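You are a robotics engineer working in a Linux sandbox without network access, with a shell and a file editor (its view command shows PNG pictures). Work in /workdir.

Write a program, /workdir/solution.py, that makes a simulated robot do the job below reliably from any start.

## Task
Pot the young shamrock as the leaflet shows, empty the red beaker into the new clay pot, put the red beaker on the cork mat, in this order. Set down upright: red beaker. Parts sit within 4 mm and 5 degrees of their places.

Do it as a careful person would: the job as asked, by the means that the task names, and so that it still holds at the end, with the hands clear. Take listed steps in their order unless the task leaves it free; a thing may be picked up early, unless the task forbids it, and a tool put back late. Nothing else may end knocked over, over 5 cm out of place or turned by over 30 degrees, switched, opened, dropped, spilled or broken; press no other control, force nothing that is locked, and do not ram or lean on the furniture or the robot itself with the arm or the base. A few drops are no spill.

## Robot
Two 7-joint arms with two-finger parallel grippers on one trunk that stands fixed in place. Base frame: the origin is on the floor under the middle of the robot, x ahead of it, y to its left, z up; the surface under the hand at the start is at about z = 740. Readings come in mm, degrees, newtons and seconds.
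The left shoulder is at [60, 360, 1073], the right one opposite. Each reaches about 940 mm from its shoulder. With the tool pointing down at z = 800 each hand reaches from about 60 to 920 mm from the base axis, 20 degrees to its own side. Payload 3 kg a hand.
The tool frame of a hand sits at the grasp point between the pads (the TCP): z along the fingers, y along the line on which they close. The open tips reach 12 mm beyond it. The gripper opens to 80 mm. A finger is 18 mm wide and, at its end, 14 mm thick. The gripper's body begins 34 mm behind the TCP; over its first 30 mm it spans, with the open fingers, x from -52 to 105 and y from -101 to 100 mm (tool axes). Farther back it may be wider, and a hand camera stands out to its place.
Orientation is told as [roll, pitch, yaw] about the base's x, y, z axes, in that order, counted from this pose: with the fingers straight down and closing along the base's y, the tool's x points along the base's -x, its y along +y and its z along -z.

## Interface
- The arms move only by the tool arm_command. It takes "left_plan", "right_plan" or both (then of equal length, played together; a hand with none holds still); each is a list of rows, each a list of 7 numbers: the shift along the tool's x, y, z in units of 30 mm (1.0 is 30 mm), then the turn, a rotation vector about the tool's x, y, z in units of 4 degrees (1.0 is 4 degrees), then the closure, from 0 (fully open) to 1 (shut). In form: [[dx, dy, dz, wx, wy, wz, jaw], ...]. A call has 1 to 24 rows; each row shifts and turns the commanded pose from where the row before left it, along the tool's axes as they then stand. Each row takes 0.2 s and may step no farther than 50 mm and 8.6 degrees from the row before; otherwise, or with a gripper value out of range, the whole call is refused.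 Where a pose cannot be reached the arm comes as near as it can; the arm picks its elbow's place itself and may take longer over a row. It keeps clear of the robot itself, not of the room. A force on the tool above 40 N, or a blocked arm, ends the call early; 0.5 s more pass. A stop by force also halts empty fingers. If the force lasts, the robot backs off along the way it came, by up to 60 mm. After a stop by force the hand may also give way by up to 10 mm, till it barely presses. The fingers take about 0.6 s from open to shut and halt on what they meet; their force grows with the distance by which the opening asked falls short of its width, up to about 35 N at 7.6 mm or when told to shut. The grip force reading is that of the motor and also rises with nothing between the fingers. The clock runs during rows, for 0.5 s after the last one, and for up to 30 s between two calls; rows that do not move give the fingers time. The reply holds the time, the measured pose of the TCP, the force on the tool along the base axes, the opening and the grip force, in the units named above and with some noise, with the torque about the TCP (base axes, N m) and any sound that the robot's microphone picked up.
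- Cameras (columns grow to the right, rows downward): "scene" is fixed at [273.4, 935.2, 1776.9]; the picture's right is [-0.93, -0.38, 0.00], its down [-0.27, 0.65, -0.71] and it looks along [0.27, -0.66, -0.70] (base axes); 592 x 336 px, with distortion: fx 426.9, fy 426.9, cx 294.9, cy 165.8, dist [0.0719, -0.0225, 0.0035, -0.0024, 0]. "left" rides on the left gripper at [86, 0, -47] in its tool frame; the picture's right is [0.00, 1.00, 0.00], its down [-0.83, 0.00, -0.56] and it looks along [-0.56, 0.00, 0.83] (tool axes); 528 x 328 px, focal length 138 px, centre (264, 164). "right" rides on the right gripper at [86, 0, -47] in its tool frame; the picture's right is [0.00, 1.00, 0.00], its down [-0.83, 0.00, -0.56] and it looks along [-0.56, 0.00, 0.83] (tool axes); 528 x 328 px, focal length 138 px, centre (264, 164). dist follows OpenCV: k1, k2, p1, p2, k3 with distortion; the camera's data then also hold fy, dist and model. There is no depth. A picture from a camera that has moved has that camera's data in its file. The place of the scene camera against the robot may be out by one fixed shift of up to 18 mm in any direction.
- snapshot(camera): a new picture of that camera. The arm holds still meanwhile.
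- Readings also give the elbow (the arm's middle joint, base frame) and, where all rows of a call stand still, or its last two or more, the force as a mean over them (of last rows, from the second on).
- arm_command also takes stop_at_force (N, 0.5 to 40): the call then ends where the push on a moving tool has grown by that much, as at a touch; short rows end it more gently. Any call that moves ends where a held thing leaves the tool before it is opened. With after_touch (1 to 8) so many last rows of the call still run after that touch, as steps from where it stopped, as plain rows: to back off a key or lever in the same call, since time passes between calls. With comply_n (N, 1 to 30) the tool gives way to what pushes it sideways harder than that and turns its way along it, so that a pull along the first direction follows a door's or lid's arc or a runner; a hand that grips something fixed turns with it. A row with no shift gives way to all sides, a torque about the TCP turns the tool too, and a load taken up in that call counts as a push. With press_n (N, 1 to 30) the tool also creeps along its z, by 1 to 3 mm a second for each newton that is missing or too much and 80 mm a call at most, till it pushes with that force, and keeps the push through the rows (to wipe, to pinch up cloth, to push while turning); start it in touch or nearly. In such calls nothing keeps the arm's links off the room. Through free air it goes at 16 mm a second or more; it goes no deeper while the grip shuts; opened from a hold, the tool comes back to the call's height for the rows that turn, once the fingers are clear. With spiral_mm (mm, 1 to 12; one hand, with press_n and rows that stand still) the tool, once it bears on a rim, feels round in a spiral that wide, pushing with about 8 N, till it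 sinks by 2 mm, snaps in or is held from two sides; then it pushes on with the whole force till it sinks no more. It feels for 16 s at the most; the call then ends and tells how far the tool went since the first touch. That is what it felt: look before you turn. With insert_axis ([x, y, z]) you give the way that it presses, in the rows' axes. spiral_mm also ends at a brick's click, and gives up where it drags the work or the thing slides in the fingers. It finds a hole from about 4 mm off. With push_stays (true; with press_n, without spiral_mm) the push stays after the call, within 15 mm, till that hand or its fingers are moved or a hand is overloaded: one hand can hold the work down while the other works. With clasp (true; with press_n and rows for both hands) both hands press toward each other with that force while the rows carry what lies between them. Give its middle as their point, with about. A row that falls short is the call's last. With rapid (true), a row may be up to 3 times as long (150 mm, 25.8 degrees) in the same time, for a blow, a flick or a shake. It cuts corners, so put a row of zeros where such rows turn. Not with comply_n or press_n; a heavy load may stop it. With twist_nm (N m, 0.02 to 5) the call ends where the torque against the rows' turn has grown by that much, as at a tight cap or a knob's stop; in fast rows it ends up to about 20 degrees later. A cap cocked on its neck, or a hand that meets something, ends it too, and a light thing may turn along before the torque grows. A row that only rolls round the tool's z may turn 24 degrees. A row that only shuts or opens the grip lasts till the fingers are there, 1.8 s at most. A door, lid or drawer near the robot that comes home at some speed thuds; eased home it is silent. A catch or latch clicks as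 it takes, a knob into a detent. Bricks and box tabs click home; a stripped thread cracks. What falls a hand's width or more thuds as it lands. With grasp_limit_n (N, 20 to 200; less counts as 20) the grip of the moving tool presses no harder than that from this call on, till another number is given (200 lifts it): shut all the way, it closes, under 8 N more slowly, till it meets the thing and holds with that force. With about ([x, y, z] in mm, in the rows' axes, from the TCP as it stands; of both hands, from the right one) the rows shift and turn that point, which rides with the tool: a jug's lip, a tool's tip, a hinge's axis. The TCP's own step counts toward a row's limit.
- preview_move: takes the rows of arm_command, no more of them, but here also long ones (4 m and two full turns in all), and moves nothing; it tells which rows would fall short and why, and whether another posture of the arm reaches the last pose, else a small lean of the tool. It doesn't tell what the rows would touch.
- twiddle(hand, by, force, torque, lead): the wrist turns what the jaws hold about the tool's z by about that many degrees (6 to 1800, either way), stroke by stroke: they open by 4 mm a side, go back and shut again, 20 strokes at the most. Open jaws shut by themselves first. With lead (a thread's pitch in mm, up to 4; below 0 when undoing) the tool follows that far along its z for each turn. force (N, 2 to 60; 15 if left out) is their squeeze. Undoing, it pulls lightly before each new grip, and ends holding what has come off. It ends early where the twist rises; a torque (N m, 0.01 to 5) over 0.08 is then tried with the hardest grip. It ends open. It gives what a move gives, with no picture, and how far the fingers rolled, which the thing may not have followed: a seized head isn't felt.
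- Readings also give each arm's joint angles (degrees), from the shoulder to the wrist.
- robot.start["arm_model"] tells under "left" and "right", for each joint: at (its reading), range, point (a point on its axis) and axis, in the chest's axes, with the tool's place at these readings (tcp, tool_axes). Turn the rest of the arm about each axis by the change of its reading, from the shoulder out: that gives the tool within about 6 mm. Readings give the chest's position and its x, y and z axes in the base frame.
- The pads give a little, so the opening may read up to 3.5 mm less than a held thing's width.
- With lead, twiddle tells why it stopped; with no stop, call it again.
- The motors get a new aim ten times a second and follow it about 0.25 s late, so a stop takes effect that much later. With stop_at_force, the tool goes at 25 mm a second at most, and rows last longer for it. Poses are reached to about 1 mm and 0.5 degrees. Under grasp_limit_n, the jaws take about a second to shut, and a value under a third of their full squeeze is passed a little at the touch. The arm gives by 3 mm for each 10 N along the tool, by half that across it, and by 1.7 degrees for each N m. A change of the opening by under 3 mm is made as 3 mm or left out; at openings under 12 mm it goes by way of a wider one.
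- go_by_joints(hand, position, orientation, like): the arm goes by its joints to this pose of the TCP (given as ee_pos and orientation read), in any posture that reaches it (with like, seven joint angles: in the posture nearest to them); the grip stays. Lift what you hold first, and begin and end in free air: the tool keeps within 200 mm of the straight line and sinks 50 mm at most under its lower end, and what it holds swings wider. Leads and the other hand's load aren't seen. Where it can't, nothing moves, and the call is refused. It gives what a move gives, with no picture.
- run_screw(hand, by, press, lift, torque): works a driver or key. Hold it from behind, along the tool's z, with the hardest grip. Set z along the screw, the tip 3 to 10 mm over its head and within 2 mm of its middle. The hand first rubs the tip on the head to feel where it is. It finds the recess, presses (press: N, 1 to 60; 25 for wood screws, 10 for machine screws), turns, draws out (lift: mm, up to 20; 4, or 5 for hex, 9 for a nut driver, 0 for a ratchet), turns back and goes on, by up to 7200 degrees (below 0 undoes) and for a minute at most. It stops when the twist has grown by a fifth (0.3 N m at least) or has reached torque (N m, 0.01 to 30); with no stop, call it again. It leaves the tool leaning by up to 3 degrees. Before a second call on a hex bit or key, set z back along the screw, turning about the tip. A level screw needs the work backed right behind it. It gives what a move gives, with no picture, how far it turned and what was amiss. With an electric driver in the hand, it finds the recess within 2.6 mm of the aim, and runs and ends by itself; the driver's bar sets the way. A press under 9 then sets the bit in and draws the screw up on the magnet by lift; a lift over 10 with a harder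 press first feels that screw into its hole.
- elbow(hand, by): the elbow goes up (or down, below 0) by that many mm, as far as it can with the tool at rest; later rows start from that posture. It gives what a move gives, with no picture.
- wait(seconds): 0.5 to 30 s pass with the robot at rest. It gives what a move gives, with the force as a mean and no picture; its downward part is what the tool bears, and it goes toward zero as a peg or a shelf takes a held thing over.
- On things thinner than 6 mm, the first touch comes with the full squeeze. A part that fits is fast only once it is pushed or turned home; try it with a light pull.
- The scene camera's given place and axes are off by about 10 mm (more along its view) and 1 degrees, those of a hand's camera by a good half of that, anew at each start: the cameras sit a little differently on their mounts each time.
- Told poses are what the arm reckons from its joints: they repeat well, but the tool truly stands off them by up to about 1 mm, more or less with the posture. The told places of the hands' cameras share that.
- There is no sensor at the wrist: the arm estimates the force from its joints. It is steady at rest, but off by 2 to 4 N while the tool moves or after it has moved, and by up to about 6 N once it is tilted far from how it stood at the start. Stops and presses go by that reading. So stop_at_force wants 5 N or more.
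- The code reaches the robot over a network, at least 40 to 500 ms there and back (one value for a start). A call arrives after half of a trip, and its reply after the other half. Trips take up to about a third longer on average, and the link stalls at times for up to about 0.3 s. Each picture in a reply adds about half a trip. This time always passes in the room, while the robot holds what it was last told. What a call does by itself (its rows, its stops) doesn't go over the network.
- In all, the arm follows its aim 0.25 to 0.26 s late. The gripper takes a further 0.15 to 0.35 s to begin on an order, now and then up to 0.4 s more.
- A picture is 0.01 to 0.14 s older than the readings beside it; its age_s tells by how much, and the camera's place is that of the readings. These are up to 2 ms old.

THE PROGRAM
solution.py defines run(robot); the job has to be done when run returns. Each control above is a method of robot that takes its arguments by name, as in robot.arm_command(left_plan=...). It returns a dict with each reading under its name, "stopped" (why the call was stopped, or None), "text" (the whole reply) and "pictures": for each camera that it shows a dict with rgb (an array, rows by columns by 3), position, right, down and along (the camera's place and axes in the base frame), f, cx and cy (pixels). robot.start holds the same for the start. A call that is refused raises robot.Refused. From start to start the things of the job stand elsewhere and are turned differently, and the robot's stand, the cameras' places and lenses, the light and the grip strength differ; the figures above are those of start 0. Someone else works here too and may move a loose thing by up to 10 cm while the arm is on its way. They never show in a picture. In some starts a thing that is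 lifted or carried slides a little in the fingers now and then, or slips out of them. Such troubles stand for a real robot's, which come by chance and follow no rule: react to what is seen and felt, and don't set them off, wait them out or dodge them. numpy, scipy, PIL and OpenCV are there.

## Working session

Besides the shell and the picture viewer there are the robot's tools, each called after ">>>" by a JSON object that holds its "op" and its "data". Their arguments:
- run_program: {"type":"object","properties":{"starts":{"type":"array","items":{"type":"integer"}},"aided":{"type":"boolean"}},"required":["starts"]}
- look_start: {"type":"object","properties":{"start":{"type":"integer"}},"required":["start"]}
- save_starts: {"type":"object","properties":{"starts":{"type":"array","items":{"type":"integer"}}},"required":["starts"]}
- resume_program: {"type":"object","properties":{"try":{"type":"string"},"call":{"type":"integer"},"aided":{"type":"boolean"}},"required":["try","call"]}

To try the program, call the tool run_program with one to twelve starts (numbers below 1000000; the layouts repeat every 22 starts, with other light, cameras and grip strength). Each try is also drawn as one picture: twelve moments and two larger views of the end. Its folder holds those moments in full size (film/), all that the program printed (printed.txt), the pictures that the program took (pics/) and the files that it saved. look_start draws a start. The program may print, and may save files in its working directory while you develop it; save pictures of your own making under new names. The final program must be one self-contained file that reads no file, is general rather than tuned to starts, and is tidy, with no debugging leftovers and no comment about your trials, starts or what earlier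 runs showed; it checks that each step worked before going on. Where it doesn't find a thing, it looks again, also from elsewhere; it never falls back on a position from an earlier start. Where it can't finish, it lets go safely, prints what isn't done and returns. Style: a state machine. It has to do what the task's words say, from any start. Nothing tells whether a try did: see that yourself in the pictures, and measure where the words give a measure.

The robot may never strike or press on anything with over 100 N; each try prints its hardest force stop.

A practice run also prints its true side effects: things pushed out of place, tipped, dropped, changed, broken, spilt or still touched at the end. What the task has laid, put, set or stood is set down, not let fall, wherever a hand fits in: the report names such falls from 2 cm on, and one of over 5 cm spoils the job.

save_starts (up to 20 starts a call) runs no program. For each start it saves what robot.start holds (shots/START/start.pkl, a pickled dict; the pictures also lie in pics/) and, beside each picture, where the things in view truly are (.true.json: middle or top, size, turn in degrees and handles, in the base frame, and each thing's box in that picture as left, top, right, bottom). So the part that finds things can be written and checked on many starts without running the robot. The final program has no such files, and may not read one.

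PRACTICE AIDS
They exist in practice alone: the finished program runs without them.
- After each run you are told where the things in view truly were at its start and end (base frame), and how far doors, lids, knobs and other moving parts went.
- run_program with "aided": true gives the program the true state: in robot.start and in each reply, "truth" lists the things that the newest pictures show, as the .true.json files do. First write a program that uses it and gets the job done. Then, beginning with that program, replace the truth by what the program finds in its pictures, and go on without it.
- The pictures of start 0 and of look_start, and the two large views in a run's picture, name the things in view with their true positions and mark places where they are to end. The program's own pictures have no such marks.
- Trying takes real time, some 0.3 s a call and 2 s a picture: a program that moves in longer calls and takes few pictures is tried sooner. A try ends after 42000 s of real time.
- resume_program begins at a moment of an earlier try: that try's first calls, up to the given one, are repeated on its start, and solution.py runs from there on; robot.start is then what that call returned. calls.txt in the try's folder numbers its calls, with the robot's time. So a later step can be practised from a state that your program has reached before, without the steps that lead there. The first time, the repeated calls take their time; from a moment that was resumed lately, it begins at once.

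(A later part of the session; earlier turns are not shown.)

```bash
cd /workdir && cat build.sh && wc -l src/*.py && cat src/00_head.py src/10_shapes.py src/20_arm.py
```

```text
#!/bin/bash
# build.sh [debug [extra tail]]
cd /workdir; cat src/*.py > solution.py
[ -n "$1" ] && cat debug_tail.py >> solution.py
[ -n "$2" ] && cat "$2" >> solution.py
python3 -m py_compile solution.py && wc -l solution.py
  108 src/00_head.py
  134 src/10_shapes.py
  179 src/20_arm.py
  362 src/30_eyes.py
  322 src/40_planner.py
  435 src/50_job.py
 1540 total
"""Pot the young shamrock as the leaflet shows, pour the soil in, and put the beaker on the cork mat.

The job is a state machine (class Job). It rests on a model of the things on the table (World), on the hand
cameras that keep this model up to date (Eyes), on a planner that picks grips and paths in it (Planner), and on
the two arms (Arm). Lengths are in mm and angles in degrees, joint angles in radians. A pose is a 4 x 4 matrix in
the base frame; the pose of a thing is that of the middle of its foot.
"""
from collections import Counter, namedtuple
from itertools import product

import cv2
import numpy as np
from scipy.ndimage import map_coordinates, maximum_filter1d
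from scipy.spatial.transform import Rotation

# ---------------------------------------------------------------------------------------------------- geometry

TABLE = 740.0
UP = np.array([0.0, 0.0, 1.0])
POINTING_DOWN = np.diag([-1.0, 1.0, -1.0])


def heading(azimuth):
    """The level unit vector at this azimuth."""
    return np.array([np.cos(np.radians(azimuth)), np.sin(np.radians(azimuth)), 0.0])


def bearing(vector):
    """The azimuth of a vector."""
    return np.degrees(np.arctan2(vector[1], vector[0]))


def wrapped(angle):
    return (angle + 180.0) % 360.0 - 180.0


def frame(position=(0.0, 0.0, 0.0), axes=np.eye(3)):
    pose = np.eye(4)
    pose[:3, :3], pose[:3, 3] = axes, position
    return pose


def turning(vector):
    """The rotation matrix of a rotation vector."""
    return Rotation.from_rotvec(np.radians(vector)).as_matrix()


def upright(x=0.0, y=0.0, z=0.0, yaw=0.0):
    return frame((x, y, z), turning(UP * yaw))


def shifted(pose, offset):
    return frame(offset) @ pose


def backed(pose, distance):
    """A tool pose, drawn back along the fingers."""
    return pose @ frame((0.0, 0.0, -distance))


def inverse(pose):
    return np.linalg.inv(pose)


def place_of(pose):
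    return pose[..., :3, 3]


def yaw_of(pose):
    return bearing(pose[:3, 0])


def tilt_of(pose):
    return np.degrees(np.arccos(np.clip(pose[2, 2], -1.0, 1.0)))


def apply(pose, points):
    """Points given in a frame, or in each of a stack of frames, as seen from outside."""
    return points @ np.swapaxes(pose[..., :3, :3], -1, -2) + pose[..., None, :3, 3]


def turn_between(first, second):
    """The rotation vector that leads from one pose to another, in the axes of the first."""
    return np.degrees(Rotation.from_matrix(first[:3, :3].T @ second[:3, :3]).as_rotvec())


def apart(first, second):
    """The distance and the angle between two poses."""
    return np.linalg.norm(place_of(first) - place_of(second)), np.linalg.norm(turn_between(first, second))


def blend(first, second, share):
    return frame(place_of(first) + share * (place_of(second) - place_of(first)),
                 first[:3, :3] @ turning(share * turn_between(first, second)))


def leaning(azimuth, lean, camera_up=False):
    """Tool axes with the fingers leaning from straight down toward an azimuth; the jaws close level."""
    ahead, angle = heading(azimuth), np.radians(lean)
    along = np.sin(angle) * ahead - np.cos(angle) * UP
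    camera = (np.cos(angle) * ahead + np.sin(angle) * UP) * (1 if camera_up else -1)
    return np.column_stack([camera, np.cross(along, camera), along])


def unit(vectors):
    return vectors / np.maximum(np.linalg.norm(vectors, axis=-1, keepdims=True), 1e-9)


# ------------------------------------------------------------------------------------------------------ things

def ring(radius, z, count=64):
    angles = np.linspace(0, 2 * np.pi, count, endpoint=False)
    return np.column_stack([radius * np.cos(angles), radius * np.sin(angles), np.full(count, float(z))])


def corners(box):
    """The corners of a box that is given by its spans along x, y and z."""
    return np.array(list(product(*box)), float)


def lattice(box, spacing):
    """Points all over the faces of a box."""
    points = np.array(list(product(*(np.linspace(a, b, int(np.ceil(abs(b - a) / spacing)) + 1) for a, b in box))))
    return points[np.isclose(points[:, :, None], np.array(box)).any(axis=(1, 2))]


class Turned:
    """A round solid, given by its half section (radius, z); each hull lists the circles of a convex part of it."""
    SCALE, SIZE, FLOOR = 2, 400, 200

    def __init__(self, section, *hulls):
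        section = np.array(section, float)
        solid = np.zeros((self.SIZE * self.SCALE,) * 2, np.uint8)
        cv2.fillPoly(solid, [np.rint((section + (0, self.FLOOR)) * self.SCALE).astype(np.int32)], 1)
        outside, inside = (cv2.distanceTransform(m, cv2.DIST_L2, cv2.DIST_MASK_PRECISE) for m in (1 - solid, solid))
        self.field = (outside - inside) / self.SCALE
        self.hulls = [np.vstack([ring(*circle) for circle in hull]) for hull in hulls or [section]]
        self.skin = np.vstack([ring(r, z, int(r / 2) + 1) for r, z in section])
        self.radius, self.height = section.max(axis=0)

    def distance(self, points):
        cells = np.stack([points[..., 2] + self.FLOOR, np.hypot(points[..., 0], points[..., 1])]) * self.SCALE
        rows, columns = np.clip(np.rint(cells).astype(int), 0, len(self.field) - 1)
        return self.field[rows, columns]


class Boxes:
    """A solid made of boxes, which may all lean by one angle about x."""

    def __init__(self, *boxes, lean=0.0):
        self.boxes, self.axes = np.array(boxes, float), turning((lean, 0.0, 0.0))
        self.hulls = [lattice(box, 14) @ self.axes.T for box in boxes]
        self.skin = np.vstack(self.hulls)
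        self.radius, self.height = np.hypot(*self.skin.T[:2]).max(), self.skin[:, 2].max()

    def distance(self, points):
        beyond = np.abs((points @ self.axes)[..., None, :] - self.boxes.mean(axis=2)) - np.ptp(self.boxes, axis=2) / 2
        return (np.linalg.norm(np.maximum(beyond, 0), axis=-1) + np.minimum(beyond.max(axis=-1), 0)).min(axis=-1)


class Stand(Boxes):
    """A box with a round recess."""

    def distance(self, points):
        recess = np.maximum(np.linalg.norm((points - RECESS)[..., :2], axis=-1) - 67.5, 6 - points[..., 2])
        return np.maximum(super().distance(points), -recess)


SHAPES = {
    "stand": Stand(((-87.7, 87.7), (-103.7, 103.7), (0, 20.2))),
    "saucer": Turned([(0, 0), (64.2, 0), (71.55, 26.2), (65.8, 26.2), (54.7, 4.5), (0, 4.5)]),
    "pot": Turned([(0, 0), (47, 0), (56, 34), (66, 68.6), (69, 68.6), (70.7, 85.4), (64.5, 85.4), (42.2, 7), (0, 7)],
                  [(47, 0), (66, 68.6)], [(69, 68.6), (70.7, 85.4)]),
    "drainage disc": Turned([(0, 0), (27.7, 0), (27.7, 11), (0, 11)]),
    "coir disc": Turned([(0, 0), (27.7, 0), (27.7, 12), (0, 12)]),
    "shamrock": Turned([(0, 0), (22, 0), (27.5, 46), (48, 62), (48, 80), (42, 90), (29, 110), (16, 121), (0, 128)],
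                       [(22.4, 0), (24.1, 5), (26.3, 18), (27.2, 32), (27.2, 40), (24.7, 46)]),
    "label": Boxes(((-27.7, 27.7), (-2, 2), (14, 43.4)), ((-7, 7), (-2, 2), (0, 14))),
    "block": Boxes(((-34, 34), (-25, 25), (0, 21))),
    "beaker": Turned([(0, 0), (25.8, 0), (26.7, 35), (27.6, 70), (28.5, 105), (29.4, 139.7), (27, 139.7), (23, 4), (0, 4)]),
    "mat": Boxes(((-54.8, 54.8), (-54.8, 54.8), (0, 5))),
    "leaflet": Boxes(((-210, 210), (0, 4), (0, 297)), lean=-27.0),
}

SLOT = np.array([0.0, -87.5, 21.0])
RECESS = np.array([0.0, 16.0, 0.0])
SEATS = {name: frame(RECESS + UP * height) for name, height in
         {"saucer": 6.0, "pot": 11.5, "drainage disc": 19.0, "coir disc": 31.0, "shamrock": 44.0}.items()}
SEATS["label"] = frame(SLOT - UP * 14)

# The gripper in its tool frame: housing, connector, camera and the camera's stalk.
PALM = [((-20, 20), (-100, 100), (-60, -34)), ((-28, 28), (-102, 102), (-155, -60)),
        ((-52, -28), (-16, 16), (-80, -44)), ((72, 114), (-16, 16), (-82, -50)), ((28, 72), (-5, 5), (-98, -72))]
PALM_POINTS = np.vstack([lattice(box, 11 if box[2][1] > -55 else 22) for box in PALM])
LENS, GAZE = np.array([86.0, 0.0, -47.0]), np.array([-0.5633, 0.0, 0.8262])


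def fingers(opening):
    """The boxes of both fingers in the tool frame."""
    sections = ((9, 14, (0, 12)), (10, 17, (-8, 0)), (10.5, 22, (-17, -8)), (10.5, 25, (-34, -17)))
    return [((-width, width), sorted((side * opening / 2, side * (opening / 2 + thickness))), span)
            for side in (1, -1) for width, thickness, span in sections]


def gripper_points(opening):
    return np.vstack([PALM_POINTS] + [lattice(box, 9) for box in fingers(opening)])


class World(dict):
    """The poses of the things, by name."""

    def without(self, *names):
        return World({name: pose for name, pose in self.items() if name not in names})

    def moved(self, name, pose):
        return World({**self, name: pose})

    def distance(self, points, limit=60.0, table=True):
        """How far the points are from the nearest thing or the table, up to a limit."""
        flat = points.reshape(-1, 3)
        nearest = np.minimum(flat[:, 2] - TABLE, limit) if table else np.full(len(flat), limit)
        for name, pose in self.items():
            shape = SHAPES[name]
            offset, span = flat - place_of(pose), shape.radius + limit + shape.height * np.hypot(*pose[:2, 2])
            near = (offset[:, 0] ** 2 + offset[:, 1] ** 2 < span ** 2) & (offset[:, 2] < shape.height + span)
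            nearest[near] = np.minimum(nearest[near], shape.distance(offset[near] @ pose[:3, :3]))
        return nearest.reshape(points.shape[:-1])

    def clearance(self, poses, points, limit=25.0, table=True):
        """For each pose, the gap that is left round the points that ride with it."""
        return np.concatenate([self.distance(apply(poses[k:k + 200], points), limit, table).min(axis=1)
                               for k in range(0, len(poses), 200)])

    def settled(self, name, pose):
        """Where a thing comes to stand if it sinks straight down from a pose."""
        heights = np.append(np.arange(pose[2, 3] + 3, TABLE, -0.5), TABLE)
        sunk = np.array([upright(*place_of(pose)[:2], z, yaw_of(pose)) for z in heights])
        foot = SHAPES[name].skin[SHAPES[name].skin[:, 2] < 1] / 2
        blocked = self.without(name).clearance(sunk, foot, table=False) < 0
        return sunk[np.append(blocked[1:], True).argmax()]


# -------------------------------------------------------------------------------------------------------- arms

# Balls that fill the forearm: their offsets from the wrist, sideways and toward the elbow, and their radii.
FOREARM = ((-8, 0, 55), (35, 0, 56), (72, 0, 57), (85, 60, 46), (80, 120, 44), (50, 180, 55), (0, 220, 62), (0, 300, 65))


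class Chain:
    """The kinematics of one arm, for many postures at once."""

    def __init__(self, model, chest, chest_axes):
        axes, origin = np.array(chest_axes, float).T, np.array(chest, float)
        self.at = np.radians(model["at"])
        self.low, self.high = np.radians(model["range"]).T
        self.points = np.array(model["point"]) @ axes.T + origin
        self.axes = unit(np.array(model["axis"]) @ axes.T)
        self.tool = frame(axes @ model["tcp"] + origin, axes @ np.array(model["tool_axes"]).T)
        self.cross = np.array([np.cross(np.eye(3), axis) for axis in self.axes])
        self.shoulder = self.points[0]

    def forward(self, joints):
        """The tool's poses, and a point on each joint's axis with its direction."""
        count = len(joints)
        turned, moved = np.tile(np.eye(3), (count, 1, 1)), np.zeros((count, 3))
        points, axes = np.empty((count, 7, 3)), np.empty((count, 7, 3))
        for j, cross in enumerate(self.cross):
            points[:, j], axes[:, j] = turned @ self.points[j] + moved, turned @ self.axes[j]
            angle = (joints[:, j] - self.at[j])[:, None, None]
            turned = turned @ (np.eye(3) + np.sin(angle) * cross + (1 - np.cos(angle)) * (cross @ cross))
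            moved = points[:, j] - turned @ self.points[j]
        poses = np.tile(np.eye(4), (count, 1, 1))
        poses[:, :3, :3], poses[:, :3, 3] = turned, moved
        return poses @ self.tool, points, axes

    def converge(self, joints, goals, rounds):
        """Postures near the given ones that reach the goals with the elbow up, and whether they do."""
        joints = joints.copy()
        for left in range(rounds, -1, -1):
            poses, points, axes = self.forward(joints)
            twist = Rotation.from_matrix(goals[..., :3, :3] @ np.swapaxes(poses[:, :3, :3], 1, 2)).as_rotvec()
            error = np.hstack([(place_of(goals) - place_of(poses)) / 300, twist])
            size = np.linalg.norm(error, axis=1)
            if not left:
                return joints, size < 0.004
            error *= np.minimum(1.0, 0.4 / np.maximum(size, 1e-9))[:, None]
            effect = np.concatenate([np.cross(axes, place_of(poses)[:, None] - points) / 300, axes], axis=2)
            drift = np.zeros_like(joints)
            drift[:, 2] = -0.2 * joints[:, 2] * (left > 2)
            error -= np.einsum("nj,njk->nk", drift, effect)
            normal = np.swapaxes(effect, 1, 2) @ effect + 1e-3 * np.eye(6)
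            joints += drift + (effect @ np.linalg.solve(normal, error[..., None]))[..., 0]
            joints[:, :6] = np.clip(joints[:, :6], self.low[:6], self.high[:6])

    def strain(self, joints, caution):
        """How awkward postures are; infinite next to a joint's stop, a stretched elbow or a straight wrist."""
        room = np.degrees(np.minimum(joints - self.low, self.high - joints))
        room[:, 3] = np.minimum(room[:, 3], np.degrees(joints[:, 3]) - 32)
        room[:, 5] = np.minimum(room[:, 5], np.degrees(joints[:, 5]) - 8)
        return np.where(room.min(axis=1) > 7 * caution, ((14 / np.maximum(room, 1.0)) ** 2).sum(axis=1), np.inf)

    def solve(self, goals, caution=1.0):
        """The easiest posture for each goal, and its strain."""
        wrists = np.radians([0.0, 100.0, -100.0])
        goals = np.repeat(goals, len(wrists), axis=0)
        reach = place_of(backed(goals, 200)) - self.shoulder
        seeds = np.tile(np.radians([0.0, 20.0, 0.0, 95.0, 0.0, 85.0, 0.0]), (len(goals), 1))
        seeds[:, 0] = np.arctan2(reach[:, 1], reach[:, 0]) * self.axes[0, 2]
        seeds[:, 4] = np.resize(wrists, len(goals))
        poses, _, axes = self.forward(seeds)
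        roll = np.swapaxes(poses[:, :3, :3], 1, 2) @ goals[:, :3, :3]
        sense = np.sum(axes[:, 6] * poses[:, :3, 2], axis=1)
        seeds[:, 6] = sense * np.arctan2(roll[:, 1, 0] - roll[:, 0, 1], roll[:, 0, 0] + roll[:, 1, 1])
        joints, reached = self.converge(seeds, goals, 24)
        joints[:, 6] = (joints[:, 6] - self.low[6]) % (2 * np.pi) + self.low[6]
        strain = np.where(reached, self.strain(joints, caution), np.inf).reshape(-1, len(wrists))
        best = strain.argmin(axis=1)
        each = np.arange(len(best))
        return joints.reshape(-1, len(wrists), 7)[each, best], strain[each, best]

    def clearance(self, joints, world):
        """The gap that wrist and forearm leave in each posture; the forearm joins the wrist from one side."""
        poses, points, axes = self.forward(joints)
        elbow, wrist, aside = points[:, 3], points[:, 5], axes[:, 5]
        back = axes[:, 4] * np.sign(np.sum(axes[:, 4] * (elbow - wrist), axis=1, keepdims=True))
        balls = [(place_of(backed(poses, depth)), radius) for depth, radius in ((150, 48), (207, 56), (245, 50))]
        balls += [(wrist + out * aside + up * back, radius) for out, up, radius in FOREARM]
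        centres, radii = zip(*balls, (elbow, 65))
        return (world.distance(np.stack(centres, axis=1), 90.0) - radii).min(axis=1)

    def trace(self, joints, poses, caution):
        """The postures on a way through these poses, and the worst strain on it."""
        postures, joints = [], joints[None]
        for pose in poses:
            joints, reached = self.converge(joints, pose, 7)
            if not reached[0]:
                return None, np.inf
            postures.append(joints[0])
        postures = np.array(postures)
        return postures, self.strain(postures, caution).max()


class Arm:
    """One arm with its gripper. Both arms share one dict that holds the newest readings."""

    def __init__(self, robot, side, readings):
        self.robot, self.side, self.readings = robot, side, readings
        self.chain = Chain(readings["arm_model"][side], readings["chest position"], readings["chest axes"])
        self.outward = np.sign(self.chain.shoulder[1])
        self.closure, self.slipped = 0.0, False

    def read(self, name):
        return self.readings[self.side + "_" + name]

    @property
    def pose(self):
        axes = Rotation.from_euler("xyz", self.read("orientation"), degrees=True).as_matrix() @ POINTING_DOWN
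        return frame(self.read("ee_pos"), axes)

    @property
    def joints(self):
        return np.radians(self.read("joint angles"))

    @property
    def opening(self):
        return self.read("opening")

    @property
    def caution(self):
        """The share of its margins that a plan keeps: with a thing already in hand, a tighter way will do."""
        return 0.3 if self.closure == 1 else 1.0

    def command(self, rows, **options):
        self.readings.update(self.robot.arm_command(**{self.side + "_plan": rows}, **options))
        self.slipped |= "left the tool" in str(self.readings["stopped"])

    def follow(self, poses, step=30.0, turn=6.0, linger=1e-3, shake=0.0, **options):
        """Move through the poses, easing in and out. True if the tool got there.

        A row goes at most a step and a turn, and each leg lingers for at least so many rows. The tool may shake to
        and fro along its x on the way.
        """
        track = [self.pose] + list(poses)
        efforts = [max(*np.divide(apart(a, b), (step, turn)), linger) for a, b in zip(track, track[1:])]
        marks = np.concatenate([[0.0], np.cumsum(efforts)])
        calls = int(np.ceil(marks[-1] / 22))
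        count = int(np.ceil(marks[-1] / calls + 1.6))
        pace = np.minimum(1.0, np.minimum(np.arange(1, count + 1), np.arange(count, 0, -1)) / 2.5)
        for call in range(calls):
            rows, last = [], self.pose
            for row, mark in enumerate((call + np.cumsum(pace) / pace.sum()) * marks[-1] / calls, 1):
                leg = min(np.searchsorted(marks, mark), len(efforts)) - 1
                pose = blend(track[leg], track[leg + 1], (mark - marks[leg]) / efforts[leg])
                pose = pose @ frame((shake * (-1) ** row * (row < count), 0.0, 0.0))
                shift = last[:3, :3].T @ (place_of(pose) - place_of(last))
                rows.append([*(shift / 30).tolist(), *(turn_between(last, pose) / 4).tolist(), self.closure])
                last = pose
            self.command(rows, **options)
            distance, angle = apart(self.pose, last)
            if self.readings["stopped"] or distance > 5 or angle > 3:
                return False
        return True

    def swing(self, pose, joints):
        """Go by the joints to a pose, in the posture nearest to the given one. True if the tool got there."""
        angles = Rotation.from_matrix(pose[:3, :3] @ POINTING_DOWN).as_euler("xyz", degrees=True)
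        try:
            self.readings.update(self.robot.go_by_joints(hand=self.side, position=place_of(pose).tolist(),
                                                         orientation=angles.tolist(),
                                                         like=np.degrees(joints).tolist()))
        except self.robot.Refused:
            return False
        distance, angle = apart(self.pose, pose)
        return distance < 8 and angle < 4

    def set_jaws(self, opening, **options):
        self.closure = float(np.clip(1 - opening / 80, 0.0, 1.0))
        self.command([[0.0] * 6 + [self.closure]], **options)
        self.slipped = False
```

```bash
cd /workdir && cat src/30_eyes.py
```

```text
# ------------------------------------------------------------------------------------------------------ vision

# Spans of hue, saturation and brightness, all from logarithms of the colour against that of the table top.
ANY = (-999.0, 999.0)
COLOURS = {
    "stand": ((20, 42), (0.17, 0.45), (-2.2, -0.35)),
    "wood": ((10, 55), (0.07, 0.6), ANY),
    "saucer": ((174, 200), (0.17, 9.0), ANY),
    "glaze": ((150, 215), (0.06, 9.0), ANY),
    "pot": ((21, 37), (0.38, 9.0), ANY),
    "lit clay": ((15, 42), (0.22, 9.0), (-0.45, 9.0)),
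    "drainage disc": ((28, 80), (0.027, 0.13), (-1.3, 9.0)),
    "pale": (ANY, (-1.0, 0.25), (-1.3, 9.0)),
    "coir disc": ((39, 52), (0.42, 0.85), ANY),
    "shamrock": (ANY, (-1.0, 0.25), (-9.0, -0.7)),
    "black": (ANY, ANY, (-9.0, -2.2)),
    "leaves": ((108, 150), (0.2, 9.0), ANY),
    "label": ((71, 92), (0.45, 9.0), ANY),
    "block": ((38, 57), (0.18, 0.46), (-2.0, -0.38)),
    "beaker": ((0, 19), (0.36, 9.0), ANY),
    "mat": ((50, 63), (0.29, 0.5), (-0.8, 0.3)),
    "leaflet": (ANY, (-1.0, 0.3), (-0.3, 9.0)),
}

# What tells the inside of an outline from the outside, where that is not just the thing's colour against white.
TONES = {"stand": {"wood": 1}, "saucer": {"glaze": 1}, "pot": {"pot": 1, "lit clay": 1, "leaflet": -0.5},
         "drainage disc": {"drainage disc": 0.5, "pale": 0.5},
         "shamrock": {"shamrock": 1, "black": 1, "leaves": 1, "leaflet": -0.5}}

# How each thing is searched for: the colour and height of slices through it, and the turns to try.
SEARCHES = {
    "saucer": ([("saucer", 25)], [0]),
    "pot": ([("pot", 10), ("pot", 45), ("pot", 84)], [0]),
    "beaker": ([("beaker", 10), ("beaker", 70), ("beaker", 135)], [0]),
    "stand": ([("stand", 20)], range(0, 180, 5)),
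    "mat": ([("mat", 5)], range(0, 90, 5)),
    "shamrock": ([("shamrock", 8), ("leaves", 80), ("leaves", 100)], [0]),
    "label": ([("label", 22), ("label", 40)], range(-180, 0, 8)),
    "leaflet": ([("leaflet", 130), ("leaflet", 180), ("leaflet", 230)], range(-114, -65, 3)),
    "coir disc": ([("coir disc", 12)], [0]),
}
TABLE_REGION = ((500.0, 1130.0), (-660.0, 660.0))
LEAFLET_REGION = ((840.0, 1200.0), (-660.0, 660.0))

# How far a fit may shift and turn a pose along and about its own axes.
RESTING = (20.0, 20.0, 0.0, 0.0, 0.0, 10.0)
NUDGED = (3.0, 3.0, 0.0, 0.0, 0.0, 1.0)
MOUNTED = (4.0, 4.0, 8.0, 0.6, 0.6, 0.6)

# How many pixels from an outline its edges are looked for, round by round.
NEAR = (6, 4, 2, 1.5)
FAR = (14, 9, *NEAR)
WIDE = (32, 22, *FAR)

# The radius of the shamrock's leaves as seen from straight above, all the way round from its x axis.
FOLIAGE = (43.1, 43.4, 46.0, 49.2, 44.6, 36.5, 39.9, 44.7, 44.6, 46.8, 49.2, 47.0, 42.3, 37.9, 41.2, 41.6, 42.9, 44.0,
           46.4, 43.3, 39.9, 41.7, 42.3, 43.6, 46.8, 47.5, 44.5, 37.7, 38.1, 42.9, 42.4, 43.5, 45.0, 48.4, 40.5, 40.4)
LOWEST_LEAF, FOLIAGE_HEIGHT, FOLIAGE_EYE = 38.0, 80.0, 240.0
HOLES = np.vstack([ring(0, 0, 1), ring(16, 0, 6)])

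# A measured pose, the share of what was looked at that bears it out, and how many points of it were in sight.
Fit = namedtuple("Fit", "pose support count")
SURE, GONE, FEW = 0.55, 0.3, 40
NEAREST = 30.0


class Camera:
    """What has been learnt about a hand camera: its true seat on the mount, and the colour it gives the table."""

    def __init__(self):
        self.mount, self.white = np.eye(4), None


class View:
    """One picture of a hand camera."""

    def __init__(self, picture, camera, tool, opening, load=None):
        self.rgb, self.camera, self.tool, self.opening = picture["rgb"].astype(np.float32), camera, tool, opening
        self.load = load or World()
        self.told = frame(apply(tool, LENS[None])[0], np.column_stack([picture[k] for k in ("right", "down", "along")]))
        self.focal, self.centre = picture["f"], np.array([picture["cx"], picture["cy"]]) - 0.5
        self.maps = {}

    @property
    def eye(self):
        return place_of(self.told @ self.camera.mount)

    def project(self, points, mount=None):
        """The pixels of points; those behind the camera land far outside of the picture."""
        pose = self.told @ (self.camera.mount if mount is None else mount)
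        local = (points - place_of(pose)) @ pose[:3, :3]
        return np.clip(local[..., :2] / np.maximum(local[..., 2:], 1e-3) * self.focal + self.centre, -2e4, 2e4)

    def likeness(self, colour, softness=1.0):
        """How much each pixel looks like a colour, from 0 to 1."""
        if (colour, softness) not in self.maps:
            rgb = cv2.GaussianBlur(self.rgb, (0, 0), 0.6) / self.camera.white
            red, green, blue = np.moveaxis(np.log(rgb + 0.02), -1, 0)
            hue = (np.degrees(np.arctan2(green - blue, red - green)) + 90) % 360 - 90
            features = hue, np.hypot(green - blue, red - green), np.log(rgb.mean(axis=-1) + 0.02)
            result = np.ones_like(hue)
            for feature, (low, high), soft in zip(features, COLOURS[colour], (5.0, 0.008 + 0.12 * features[1], 0.2)):
                result *= np.clip(0.5 + np.minimum(feature - low, high - feature) / (soft * softness), 0.0, 1.0)
            self.maps[colour, softness] = result.astype(np.float32)
        return self.maps[colour, softness]

    def unhidden(self, margin, subject=None):
        """1 where the own gripper, grown by a margin, and its load, unless that is the subject, hide nothing."""
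        mask = np.ones(self.rgb.shape[:2], np.float32)
        solids = [apply(self.tool, corners(np.array(box) + (-margin, margin)))
                  for box in fingers(self.opening) + [((-20, 20), (-100, 100), (-40, -34))]]
        solids += [apply(pose, SHAPES[name].skin) for name, pose in self.load.without(subject).items()]
        for solid in solids:
            cv2.fillConvexPoly(mask, cv2.convexHull(np.rint(self.project(solid)).astype(np.int32)), 0.0)
        return mask

    @staticmethod
    def sample(image, pixels):
        return map_coordinates(image, [pixels[..., 1], pixels[..., 0]], order=1)

    def in_sight(self, points, world):
        """Whether no thing stands between each point and the camera."""
        lengths = np.minimum(np.arange(3.0, 300.0, 3.0), np.linalg.norm(self.eye - points, axis=1)[:, None])
        rays = points[:, None] + unit(self.eye - points)[:, None] * lengths[..., None]
        return world.distance(rays, 2.0, table=False).min(axis=1, initial=2.0) > 0.5

    def shown(self, points, world):
        """The pixels of those points that nothing hides."""
        pixels = self.project(points)
        return pixels[(self.sample(self.unhidden(2), pixels) > 0.99) & self.in_sight(points, world)]

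    def outline(self, name, pose, world):
        """Points of a thing on its outline, as far as nothing hides them, with their pixels and outward normals."""
        unhidden = cv2.erode(self.unhidden(1.5, name), np.ones((3, 3)), borderValue=0)
        parts, polygons = [(np.zeros((0, 3)), np.zeros((0, 2)))], []
        for hull in SHAPES[name].hulls:
            hull = hull[apply(inverse(self.told) @ pose, hull)[:, 2] > NEAREST / 3]
            if len(hull) < 4:
                continue
            pixels = self.project(apply(pose, hull)).astype(np.float32)
            loop = cv2.convexHull(pixels, returnPoints=False)[:, 0]
            loop = np.append(loop, loop[0])
            shares = np.linspace(0, 1, 32, endpoint=False)[:, None, None]
            points = (hull[loop[:-1]] * (1 - shares) + hull[loop[1:]] * shares).swapaxes(0, 1).reshape(-1, 3)
            steps = np.repeat(np.diff(pixels[loop], axis=0), len(shares), axis=0)
            track = self.project(apply(pose, points)).clip(0, unhidden.shape[::-1])
            walked = np.concatenate([[0.0], np.cumsum(np.linalg.norm(np.diff(track, axis=0), axis=1) + 1e-6)])
            marks = np.arange(0.5, walked[-1], max(1.5, walked[-1] / 250))
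            points = np.column_stack([np.interp(marks, walked, axis) for axis in points.T])
            parts.append((points, unit(steps[np.searchsorted(walked, marks) - 1][:, ::-1] * (1, -1))))
            polygons.append(pixels[loop])
        points, normals = (np.vstack(column) for column in zip(*parts))
        placed = apply(pose, points)
        pixels = self.project(placed)
        free = np.minimum(*(self.sample(unhidden, pixels + side * normals) for side in (3, -3))) > 0.99
        free &= apply(inverse(self.told), placed)[:, 2] > NEAREST
        free &= (points[:, 2] < LOWEST_LEAF) | (name != "shamrock")
        for polygon in polygons if len(polygons) > 1 else []:
            free &= np.array([cv2.pointPolygonTest(polygon, tuple(p), False) < 0 for p in pixels + normals], bool)
        free[free] = self.in_sight(placed[free], world.without(name))
        return points[free], pixels[free], normals[free]

    def edges(self, colour, pixels, normals, reach):
        """How far along each normal the colour ends, and where such an edge was found."""
        steps = np.arange(-reach - 3, reach + 3.01, 0.25)
        line = pixels[:, None] + steps[:, None] * normals[:, None]
        rgb = np.stack([self.sample(self.rgb[..., c], line) for c in range(3)], axis=-1)
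        rgb = 3 * rgb - 2 * self.camera.white * np.mean(rgb / self.camera.white, axis=-1, keepdims=True)
        tones = TONES.get(colour, {colour: 1, "leaflet": -0.5})
        inner = np.minimum(1.0, sum(share * self.likeness(tone, 6) for tone, share in tones.items()))
        like = np.cumsum(self.sample(inner, line), axis=1)
        contrast = np.linalg.norm(rgb[:, 15:-9] - rgb[:, 9:-15], axis=-1)
        ending = (like[:, 9:-15] - like[:, :-24] - like[:, 24:] + like[:, 15:-9]) / 9
        peak = np.zeros(contrast.shape, bool)
        peak[:, 1:-1] = (contrast[:, 1:-1] >= contrast[:, :-2]) & (contrast[:, 1:-1] >= contrast[:, 2:])
        score = peak * (contrast > 4) * (ending > 0.05) * ending * contrast
        score *= 1 - 0.4 * (steps[12:-12] / reach) ** 2
        best = score.argmax(axis=1).clip(1, score.shape[1] - 2)
        before, top, after = (np.take_along_axis(contrast, best[:, None] + k, axis=1)[:, 0] for k in (-1, 0, 1))
        fraction = np.clip(0.5 * (before - after) / np.minimum(before - 2 * top + after, -1e-6), -1, 1)
        return steps[best + 12] + 0.25 * fraction, score.max(axis=1, initial=0.0) > 0


def grid_of(region, cell):
    return np.stack(np.meshgrid(*(np.arange(low, high, cell) for low, high in region), indexing="ij"), axis=-1)


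def raised(grid, z):
    return np.concatenate([grid, np.full(grid.shape[:-1] + (1,), float(z))], axis=-1)


def learn_white(views):
    """The table top is the commonest pale colour at the table's height."""
    points = raised(grid_of(((540, 900), (-500, 500)), 8), TABLE).reshape(-1, 3)
    samples = []
    for view in views:
        pixels = view.project(points)
        pixels = pixels[view.sample(view.unhidden(12), pixels) > 0.99]
        samples.append(np.column_stack([view.sample(view.rgb[..., c], pixels) for c in range(3)]))
    samples = np.vstack(samples)
    white = np.median(samples, axis=0)
    for _ in range(3):
        white = np.median(samples[np.ptp(np.log((samples + 2) / white), axis=1) < 0.08], axis=0)
    return white


def search(name, views, world, region=TABLE_REGION, base=TABLE, margin=2.0):
    """The free place where slices through a thing best match its colours in the views, and how well they do."""
    slices, yaws = SEARCHES[name]
    shape, cell = SHAPES[name], 8.0 if name == "leaflet" else 3.0
    grid = grid_of(region, cell)
    half = int(shape.radius / cell) + 8
    local = grid_of([(-half * cell, (half + 0.5) * cell)] * 2, cell)
    scores = np.zeros((len(yaws),) + grid.shape[:2], np.float32)
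    for colour, height in slices:
        points = raised(grid, base + height)
        total, weight = np.zeros(grid.shape[:2], np.float32), np.zeros(grid.shape[:2], np.float32)
        for view in views:
            pixels = view.project(points).astype(np.float32)
            trust = cv2.remap(view.unhidden(margin), pixels, None, cv2.INTER_LINEAR)
            trust *= (300 / np.linalg.norm(points - view.eye, axis=-1)) ** 2
            total += trust * cv2.remap(view.likeness(colour), pixels, None, cv2.INTER_LINEAR)
            weight += trust
        plan = total / (weight + 0.05)
        for score, yaw in zip(scores, yaws):
            section = raised(local, height) @ turning(UP * yaw)
            solid = shape.distance(section) < cell * 0.6
            inside = cv2.fillConvexPoly(np.zeros(solid.shape, np.uint8), cv2.convexHull(
                cv2.findNonZero(solid.astype(np.uint8))), 1)
            gap = cv2.distanceTransform(1 - inside, cv2.DIST_L2, 3)
            around = (gap > 1.5) & (gap < 5)
            if name == "leaflet":
                # Only the ends of a board tell it from what lies before and behind it.
                around &= np.abs(section[..., 0]) > 215
                inside[np.abs(section[..., 0]) < 165] = 0
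            kernel = inside / inside.sum() - 0.7 * around / around.sum()
            score += cv2.filter2D(plan, -1, kernel.astype(np.float32), borderType=cv2.BORDER_CONSTANT) / len(slices)
    scores[:, world.without(name, "mat", "block").distance(raised(grid, base + 10), 30.0, table=False) < 8] = 0
    turn, row, column = np.unravel_index(scores.argmax(), scores.shape)
    return upright(*grid[row, column], base, yaws[turn]), float(scores.max())


def fit(views, world, freedom, reaches=NEAR, cameras=(), about=None):
    """Fit the outlines of some things, and the mounts of some cameras, to the edges in the views.

    The freedom of each thing is told along and about its own axes, or those of the frame given as about.
    """
    starts = {**{name: world[name] for name in freedom}, **{camera: camera.mount for camera in cameras}}
    spreads = {**freedom, **dict.fromkeys(cameras, MOUNTED)}
    unknowns = [(key, axis) for key in starts for axis in np.flatnonzero(spreads[key])]
    values = np.zeros(len(unknowns))

    def pose_at(key, values):
        change = np.zeros(6)
        for (owner, axis), value in zip(unknowns, values):
            if owner == key:
                change[axis] = value * spreads[key][axis]
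        pivot = starts[key] if about is None else about
        return pivot @ frame(change[:3], turning(change[3:])) @ inverse(pivot) @ starts[key]

    def misses(group, values):
        view, name, points, targets, normals = group
        mount = pose_at(view.camera, values) if view.camera in cameras else None
        return np.sum((view.project(apply(pose_at(name, values), points), mount) - targets) * normals, axis=1)

    for reach in reaches:
        groups, counts = [], dict.fromkeys(freedom, 0)
        for view, name in product(views, freedom):
            points, pixels, normals = view.outline(name, pose_at(name, values), world)
            # From very near, a millimetre is more than a pixel and counts as the unit of error.
            zoom = np.maximum(1.0, view.focal / np.linalg.norm(apply(pose_at(name, values), points) - view.eye, axis=1))
            offsets, found = view.edges(name, pixels, normals, reach * (np.median(zoom) if len(zoom) else 1.0))
            counts[name] += len(points)
            targets = pixels + offsets[:, None] * normals
            groups.append((view, name, points[found], targets[found], (normals / zoom[:, None])[found]))
        errors = np.concatenate([misses(group, values) for group in groups])
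        slopes = np.column_stack([np.concatenate([
            (misses(group, values + 0.01 * nudge) - misses(group, values)) / 0.01
            if key in (group[1], group[0].camera) else np.zeros(len(group[2])) for group in groups])
            for (key, _), nudge in zip(unknowns, np.eye(len(unknowns)))])
        step = np.zeros(len(unknowns))
        for scale in reach * np.array([1.0, 0.5, 0.3, 0.2, 0.2]):
            weighted = slopes.T / (1 + ((errors + slopes @ step) / scale) ** 2)
            step = -np.linalg.solve(weighted @ slopes + 10 * np.eye(len(step)), weighted @ errors + 10 * values)
        values += step
        for camera in cameras:
            camera.mount = pose_at(camera, values)
    close = dict.fromkeys(freedom, 0)
    for group in groups:
        close[group[1]] += int(np.sum(np.abs(misses(group, values)) < 0.9))
    return {name: Fit(pose_at(name, values), close[name] / max(counts[name], 1), counts[name]) for name in freedom}


def darkness(views, world, points):
    """How dark some points look in the views that show them, against the table; 0 if none does."""
    levels = np.concatenate([view.sample(view.rgb[..., 1], view.shown(points, world)) / view.camera.white[1]
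                             for view in views])
    return 1 - np.median(levels) if len(levels) else 0.0


def fit_holes(views, region, base):
    """The drainage disc's pose from its seven holes: its colour is too like that of the table."""
    grid, patch = grid_of(region, 1.0), raised(grid_of([(-19, 20)] * 2, 1.0), 0)
    fits = []
    for view in views:
        pixels = view.project(raised(grid, base + SHAPES["drainage disc"].height)).astype(np.float32)
        plan = np.log(cv2.remap(view.rgb[..., 1], pixels, None, cv2.INTER_LINEAR) + 5)
        spread = np.sqrt(np.abs(cv2.blur(plan ** 2, (39, 39)) - cv2.blur(plan, (39, 39)) ** 2) + 1e-4)
        for yaw in range(0, 60, 6):
            holes = np.exp(-np.sum((patch[..., None, :] - apply(upright(yaw=yaw), HOLES)) ** 2, axis=-1) / 7).sum(-1)
            match = cv2.filter2D(plan, -1, (holes.mean() - holes) / (holes.std() * holes.size)) / spread
            place = np.average(grid.reshape(-1, 2), axis=0, weights=np.exp(40 * (match - match.max())).ravel())
            fits.append(Fit(upright(*place, base), float(match.max()), match.size))
    return max(fits, key=lambda each: each.support)


def fit_foliage(view, pose):
    """The shamrock's pose from the outline of its leaves in a view from above."""
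    known = np.fft.rfft(FOLIAGE)[:len(FOLIAGE) // 2] * 2 / len(FOLIAGE)
    circles = np.array([ring(radius, FOLIAGE_HEIGHT, 180) for radius in np.arange(28.25, 58.0, 0.5)])
    # This measure of green is blind to both the grey of the table and the red of the pot.
    green = view.rgb / view.camera.white @ (-0.31, 1.0, -0.69) * cv2.dilate(view.likeness("leaves"), np.ones((5, 5)))
    place = place_of(pose)
    usual = max(np.median(view.sample(green, view.project(circles[:16] + place))), 0.03)
    cover = green / np.maximum(cv2.dilate(green, np.ones((5, 5))), 0.4 * usual)
    for _ in range(6):
        covered = np.clip((view.sample(cover, view.project(circles + place)) - 0.3) / 0.4, 0.0, 1.0)
        outline = 28 + 0.5 * np.maximum.accumulate(covered[::-1]).sum(axis=0)
        seen = np.fft.rfft(outline)[:len(known)] * 2 / len(outline)
        matches = np.fft.irfft(np.concatenate([[0, 0], (seen * known.conj())[2:]]), 360) * 180
        yaw = matches.argmax()
        offset = seen[1] - known[1] * np.exp(-1j * np.radians(yaw))
        place = place + (offset.real, -offset.imag, 0.0)
    likeness = matches.max() / (np.linalg.norm(seen[2:]) * np.linalg.norm(known[2:]) + 1e-6)
    return Fit(upright(*place, yaw), likeness ** 2 * (abs(seen[0] - known[0]) < 10), len(outline))


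def surroundings(pose, span):
    return [(centre - span, centre + span) for centre in place_of(pose)[:2]]


def fit_leaves(view, world):
    """How much green there is where the shamrock's leaves are thought to be."""
    pose = world["shamrock"]
    heart = view.shown(apply(pose, np.vstack([ring(30, 90, 30), ring(20, 105, 30)])), world.without("shamrock"))
    green = cv2.dilate(view.likeness("leaves"), np.ones((5, 5)))
    return Fit(pose, view.sample(green, heart).sum() / max(len(heart), 1), len(heart))


def measure(name, view, world, freedom=NUDGED, about=None):
    """The pose of a thing near the place where it is thought to be."""
    if name == "drainage disc" and name not in view.load:
        return fit_holes([view], surroundings(world[name], 30), world[name][2, 3])
    # The camera's own height is a little uncertain, so a thing may seem to float; its size tells how far it is.
    floating, best = np.maximum(freedom, (0, 0, 3, 0, 0, 0)), None
    for reaches in [NEAR] if freedom is NUDGED else [NEAR, FAR, WIDE]:
        if not best or best.support < 0.8:
            result = fit([view], world, {name: floating}, reaches, about=about)[name]
            best = result if not best or result.support > best.support + 0.03 else best
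    return best._replace(pose=shifted(best.pose, UP * (world[name] - best.pose)[2, 3] * (not freedom[2])))
```

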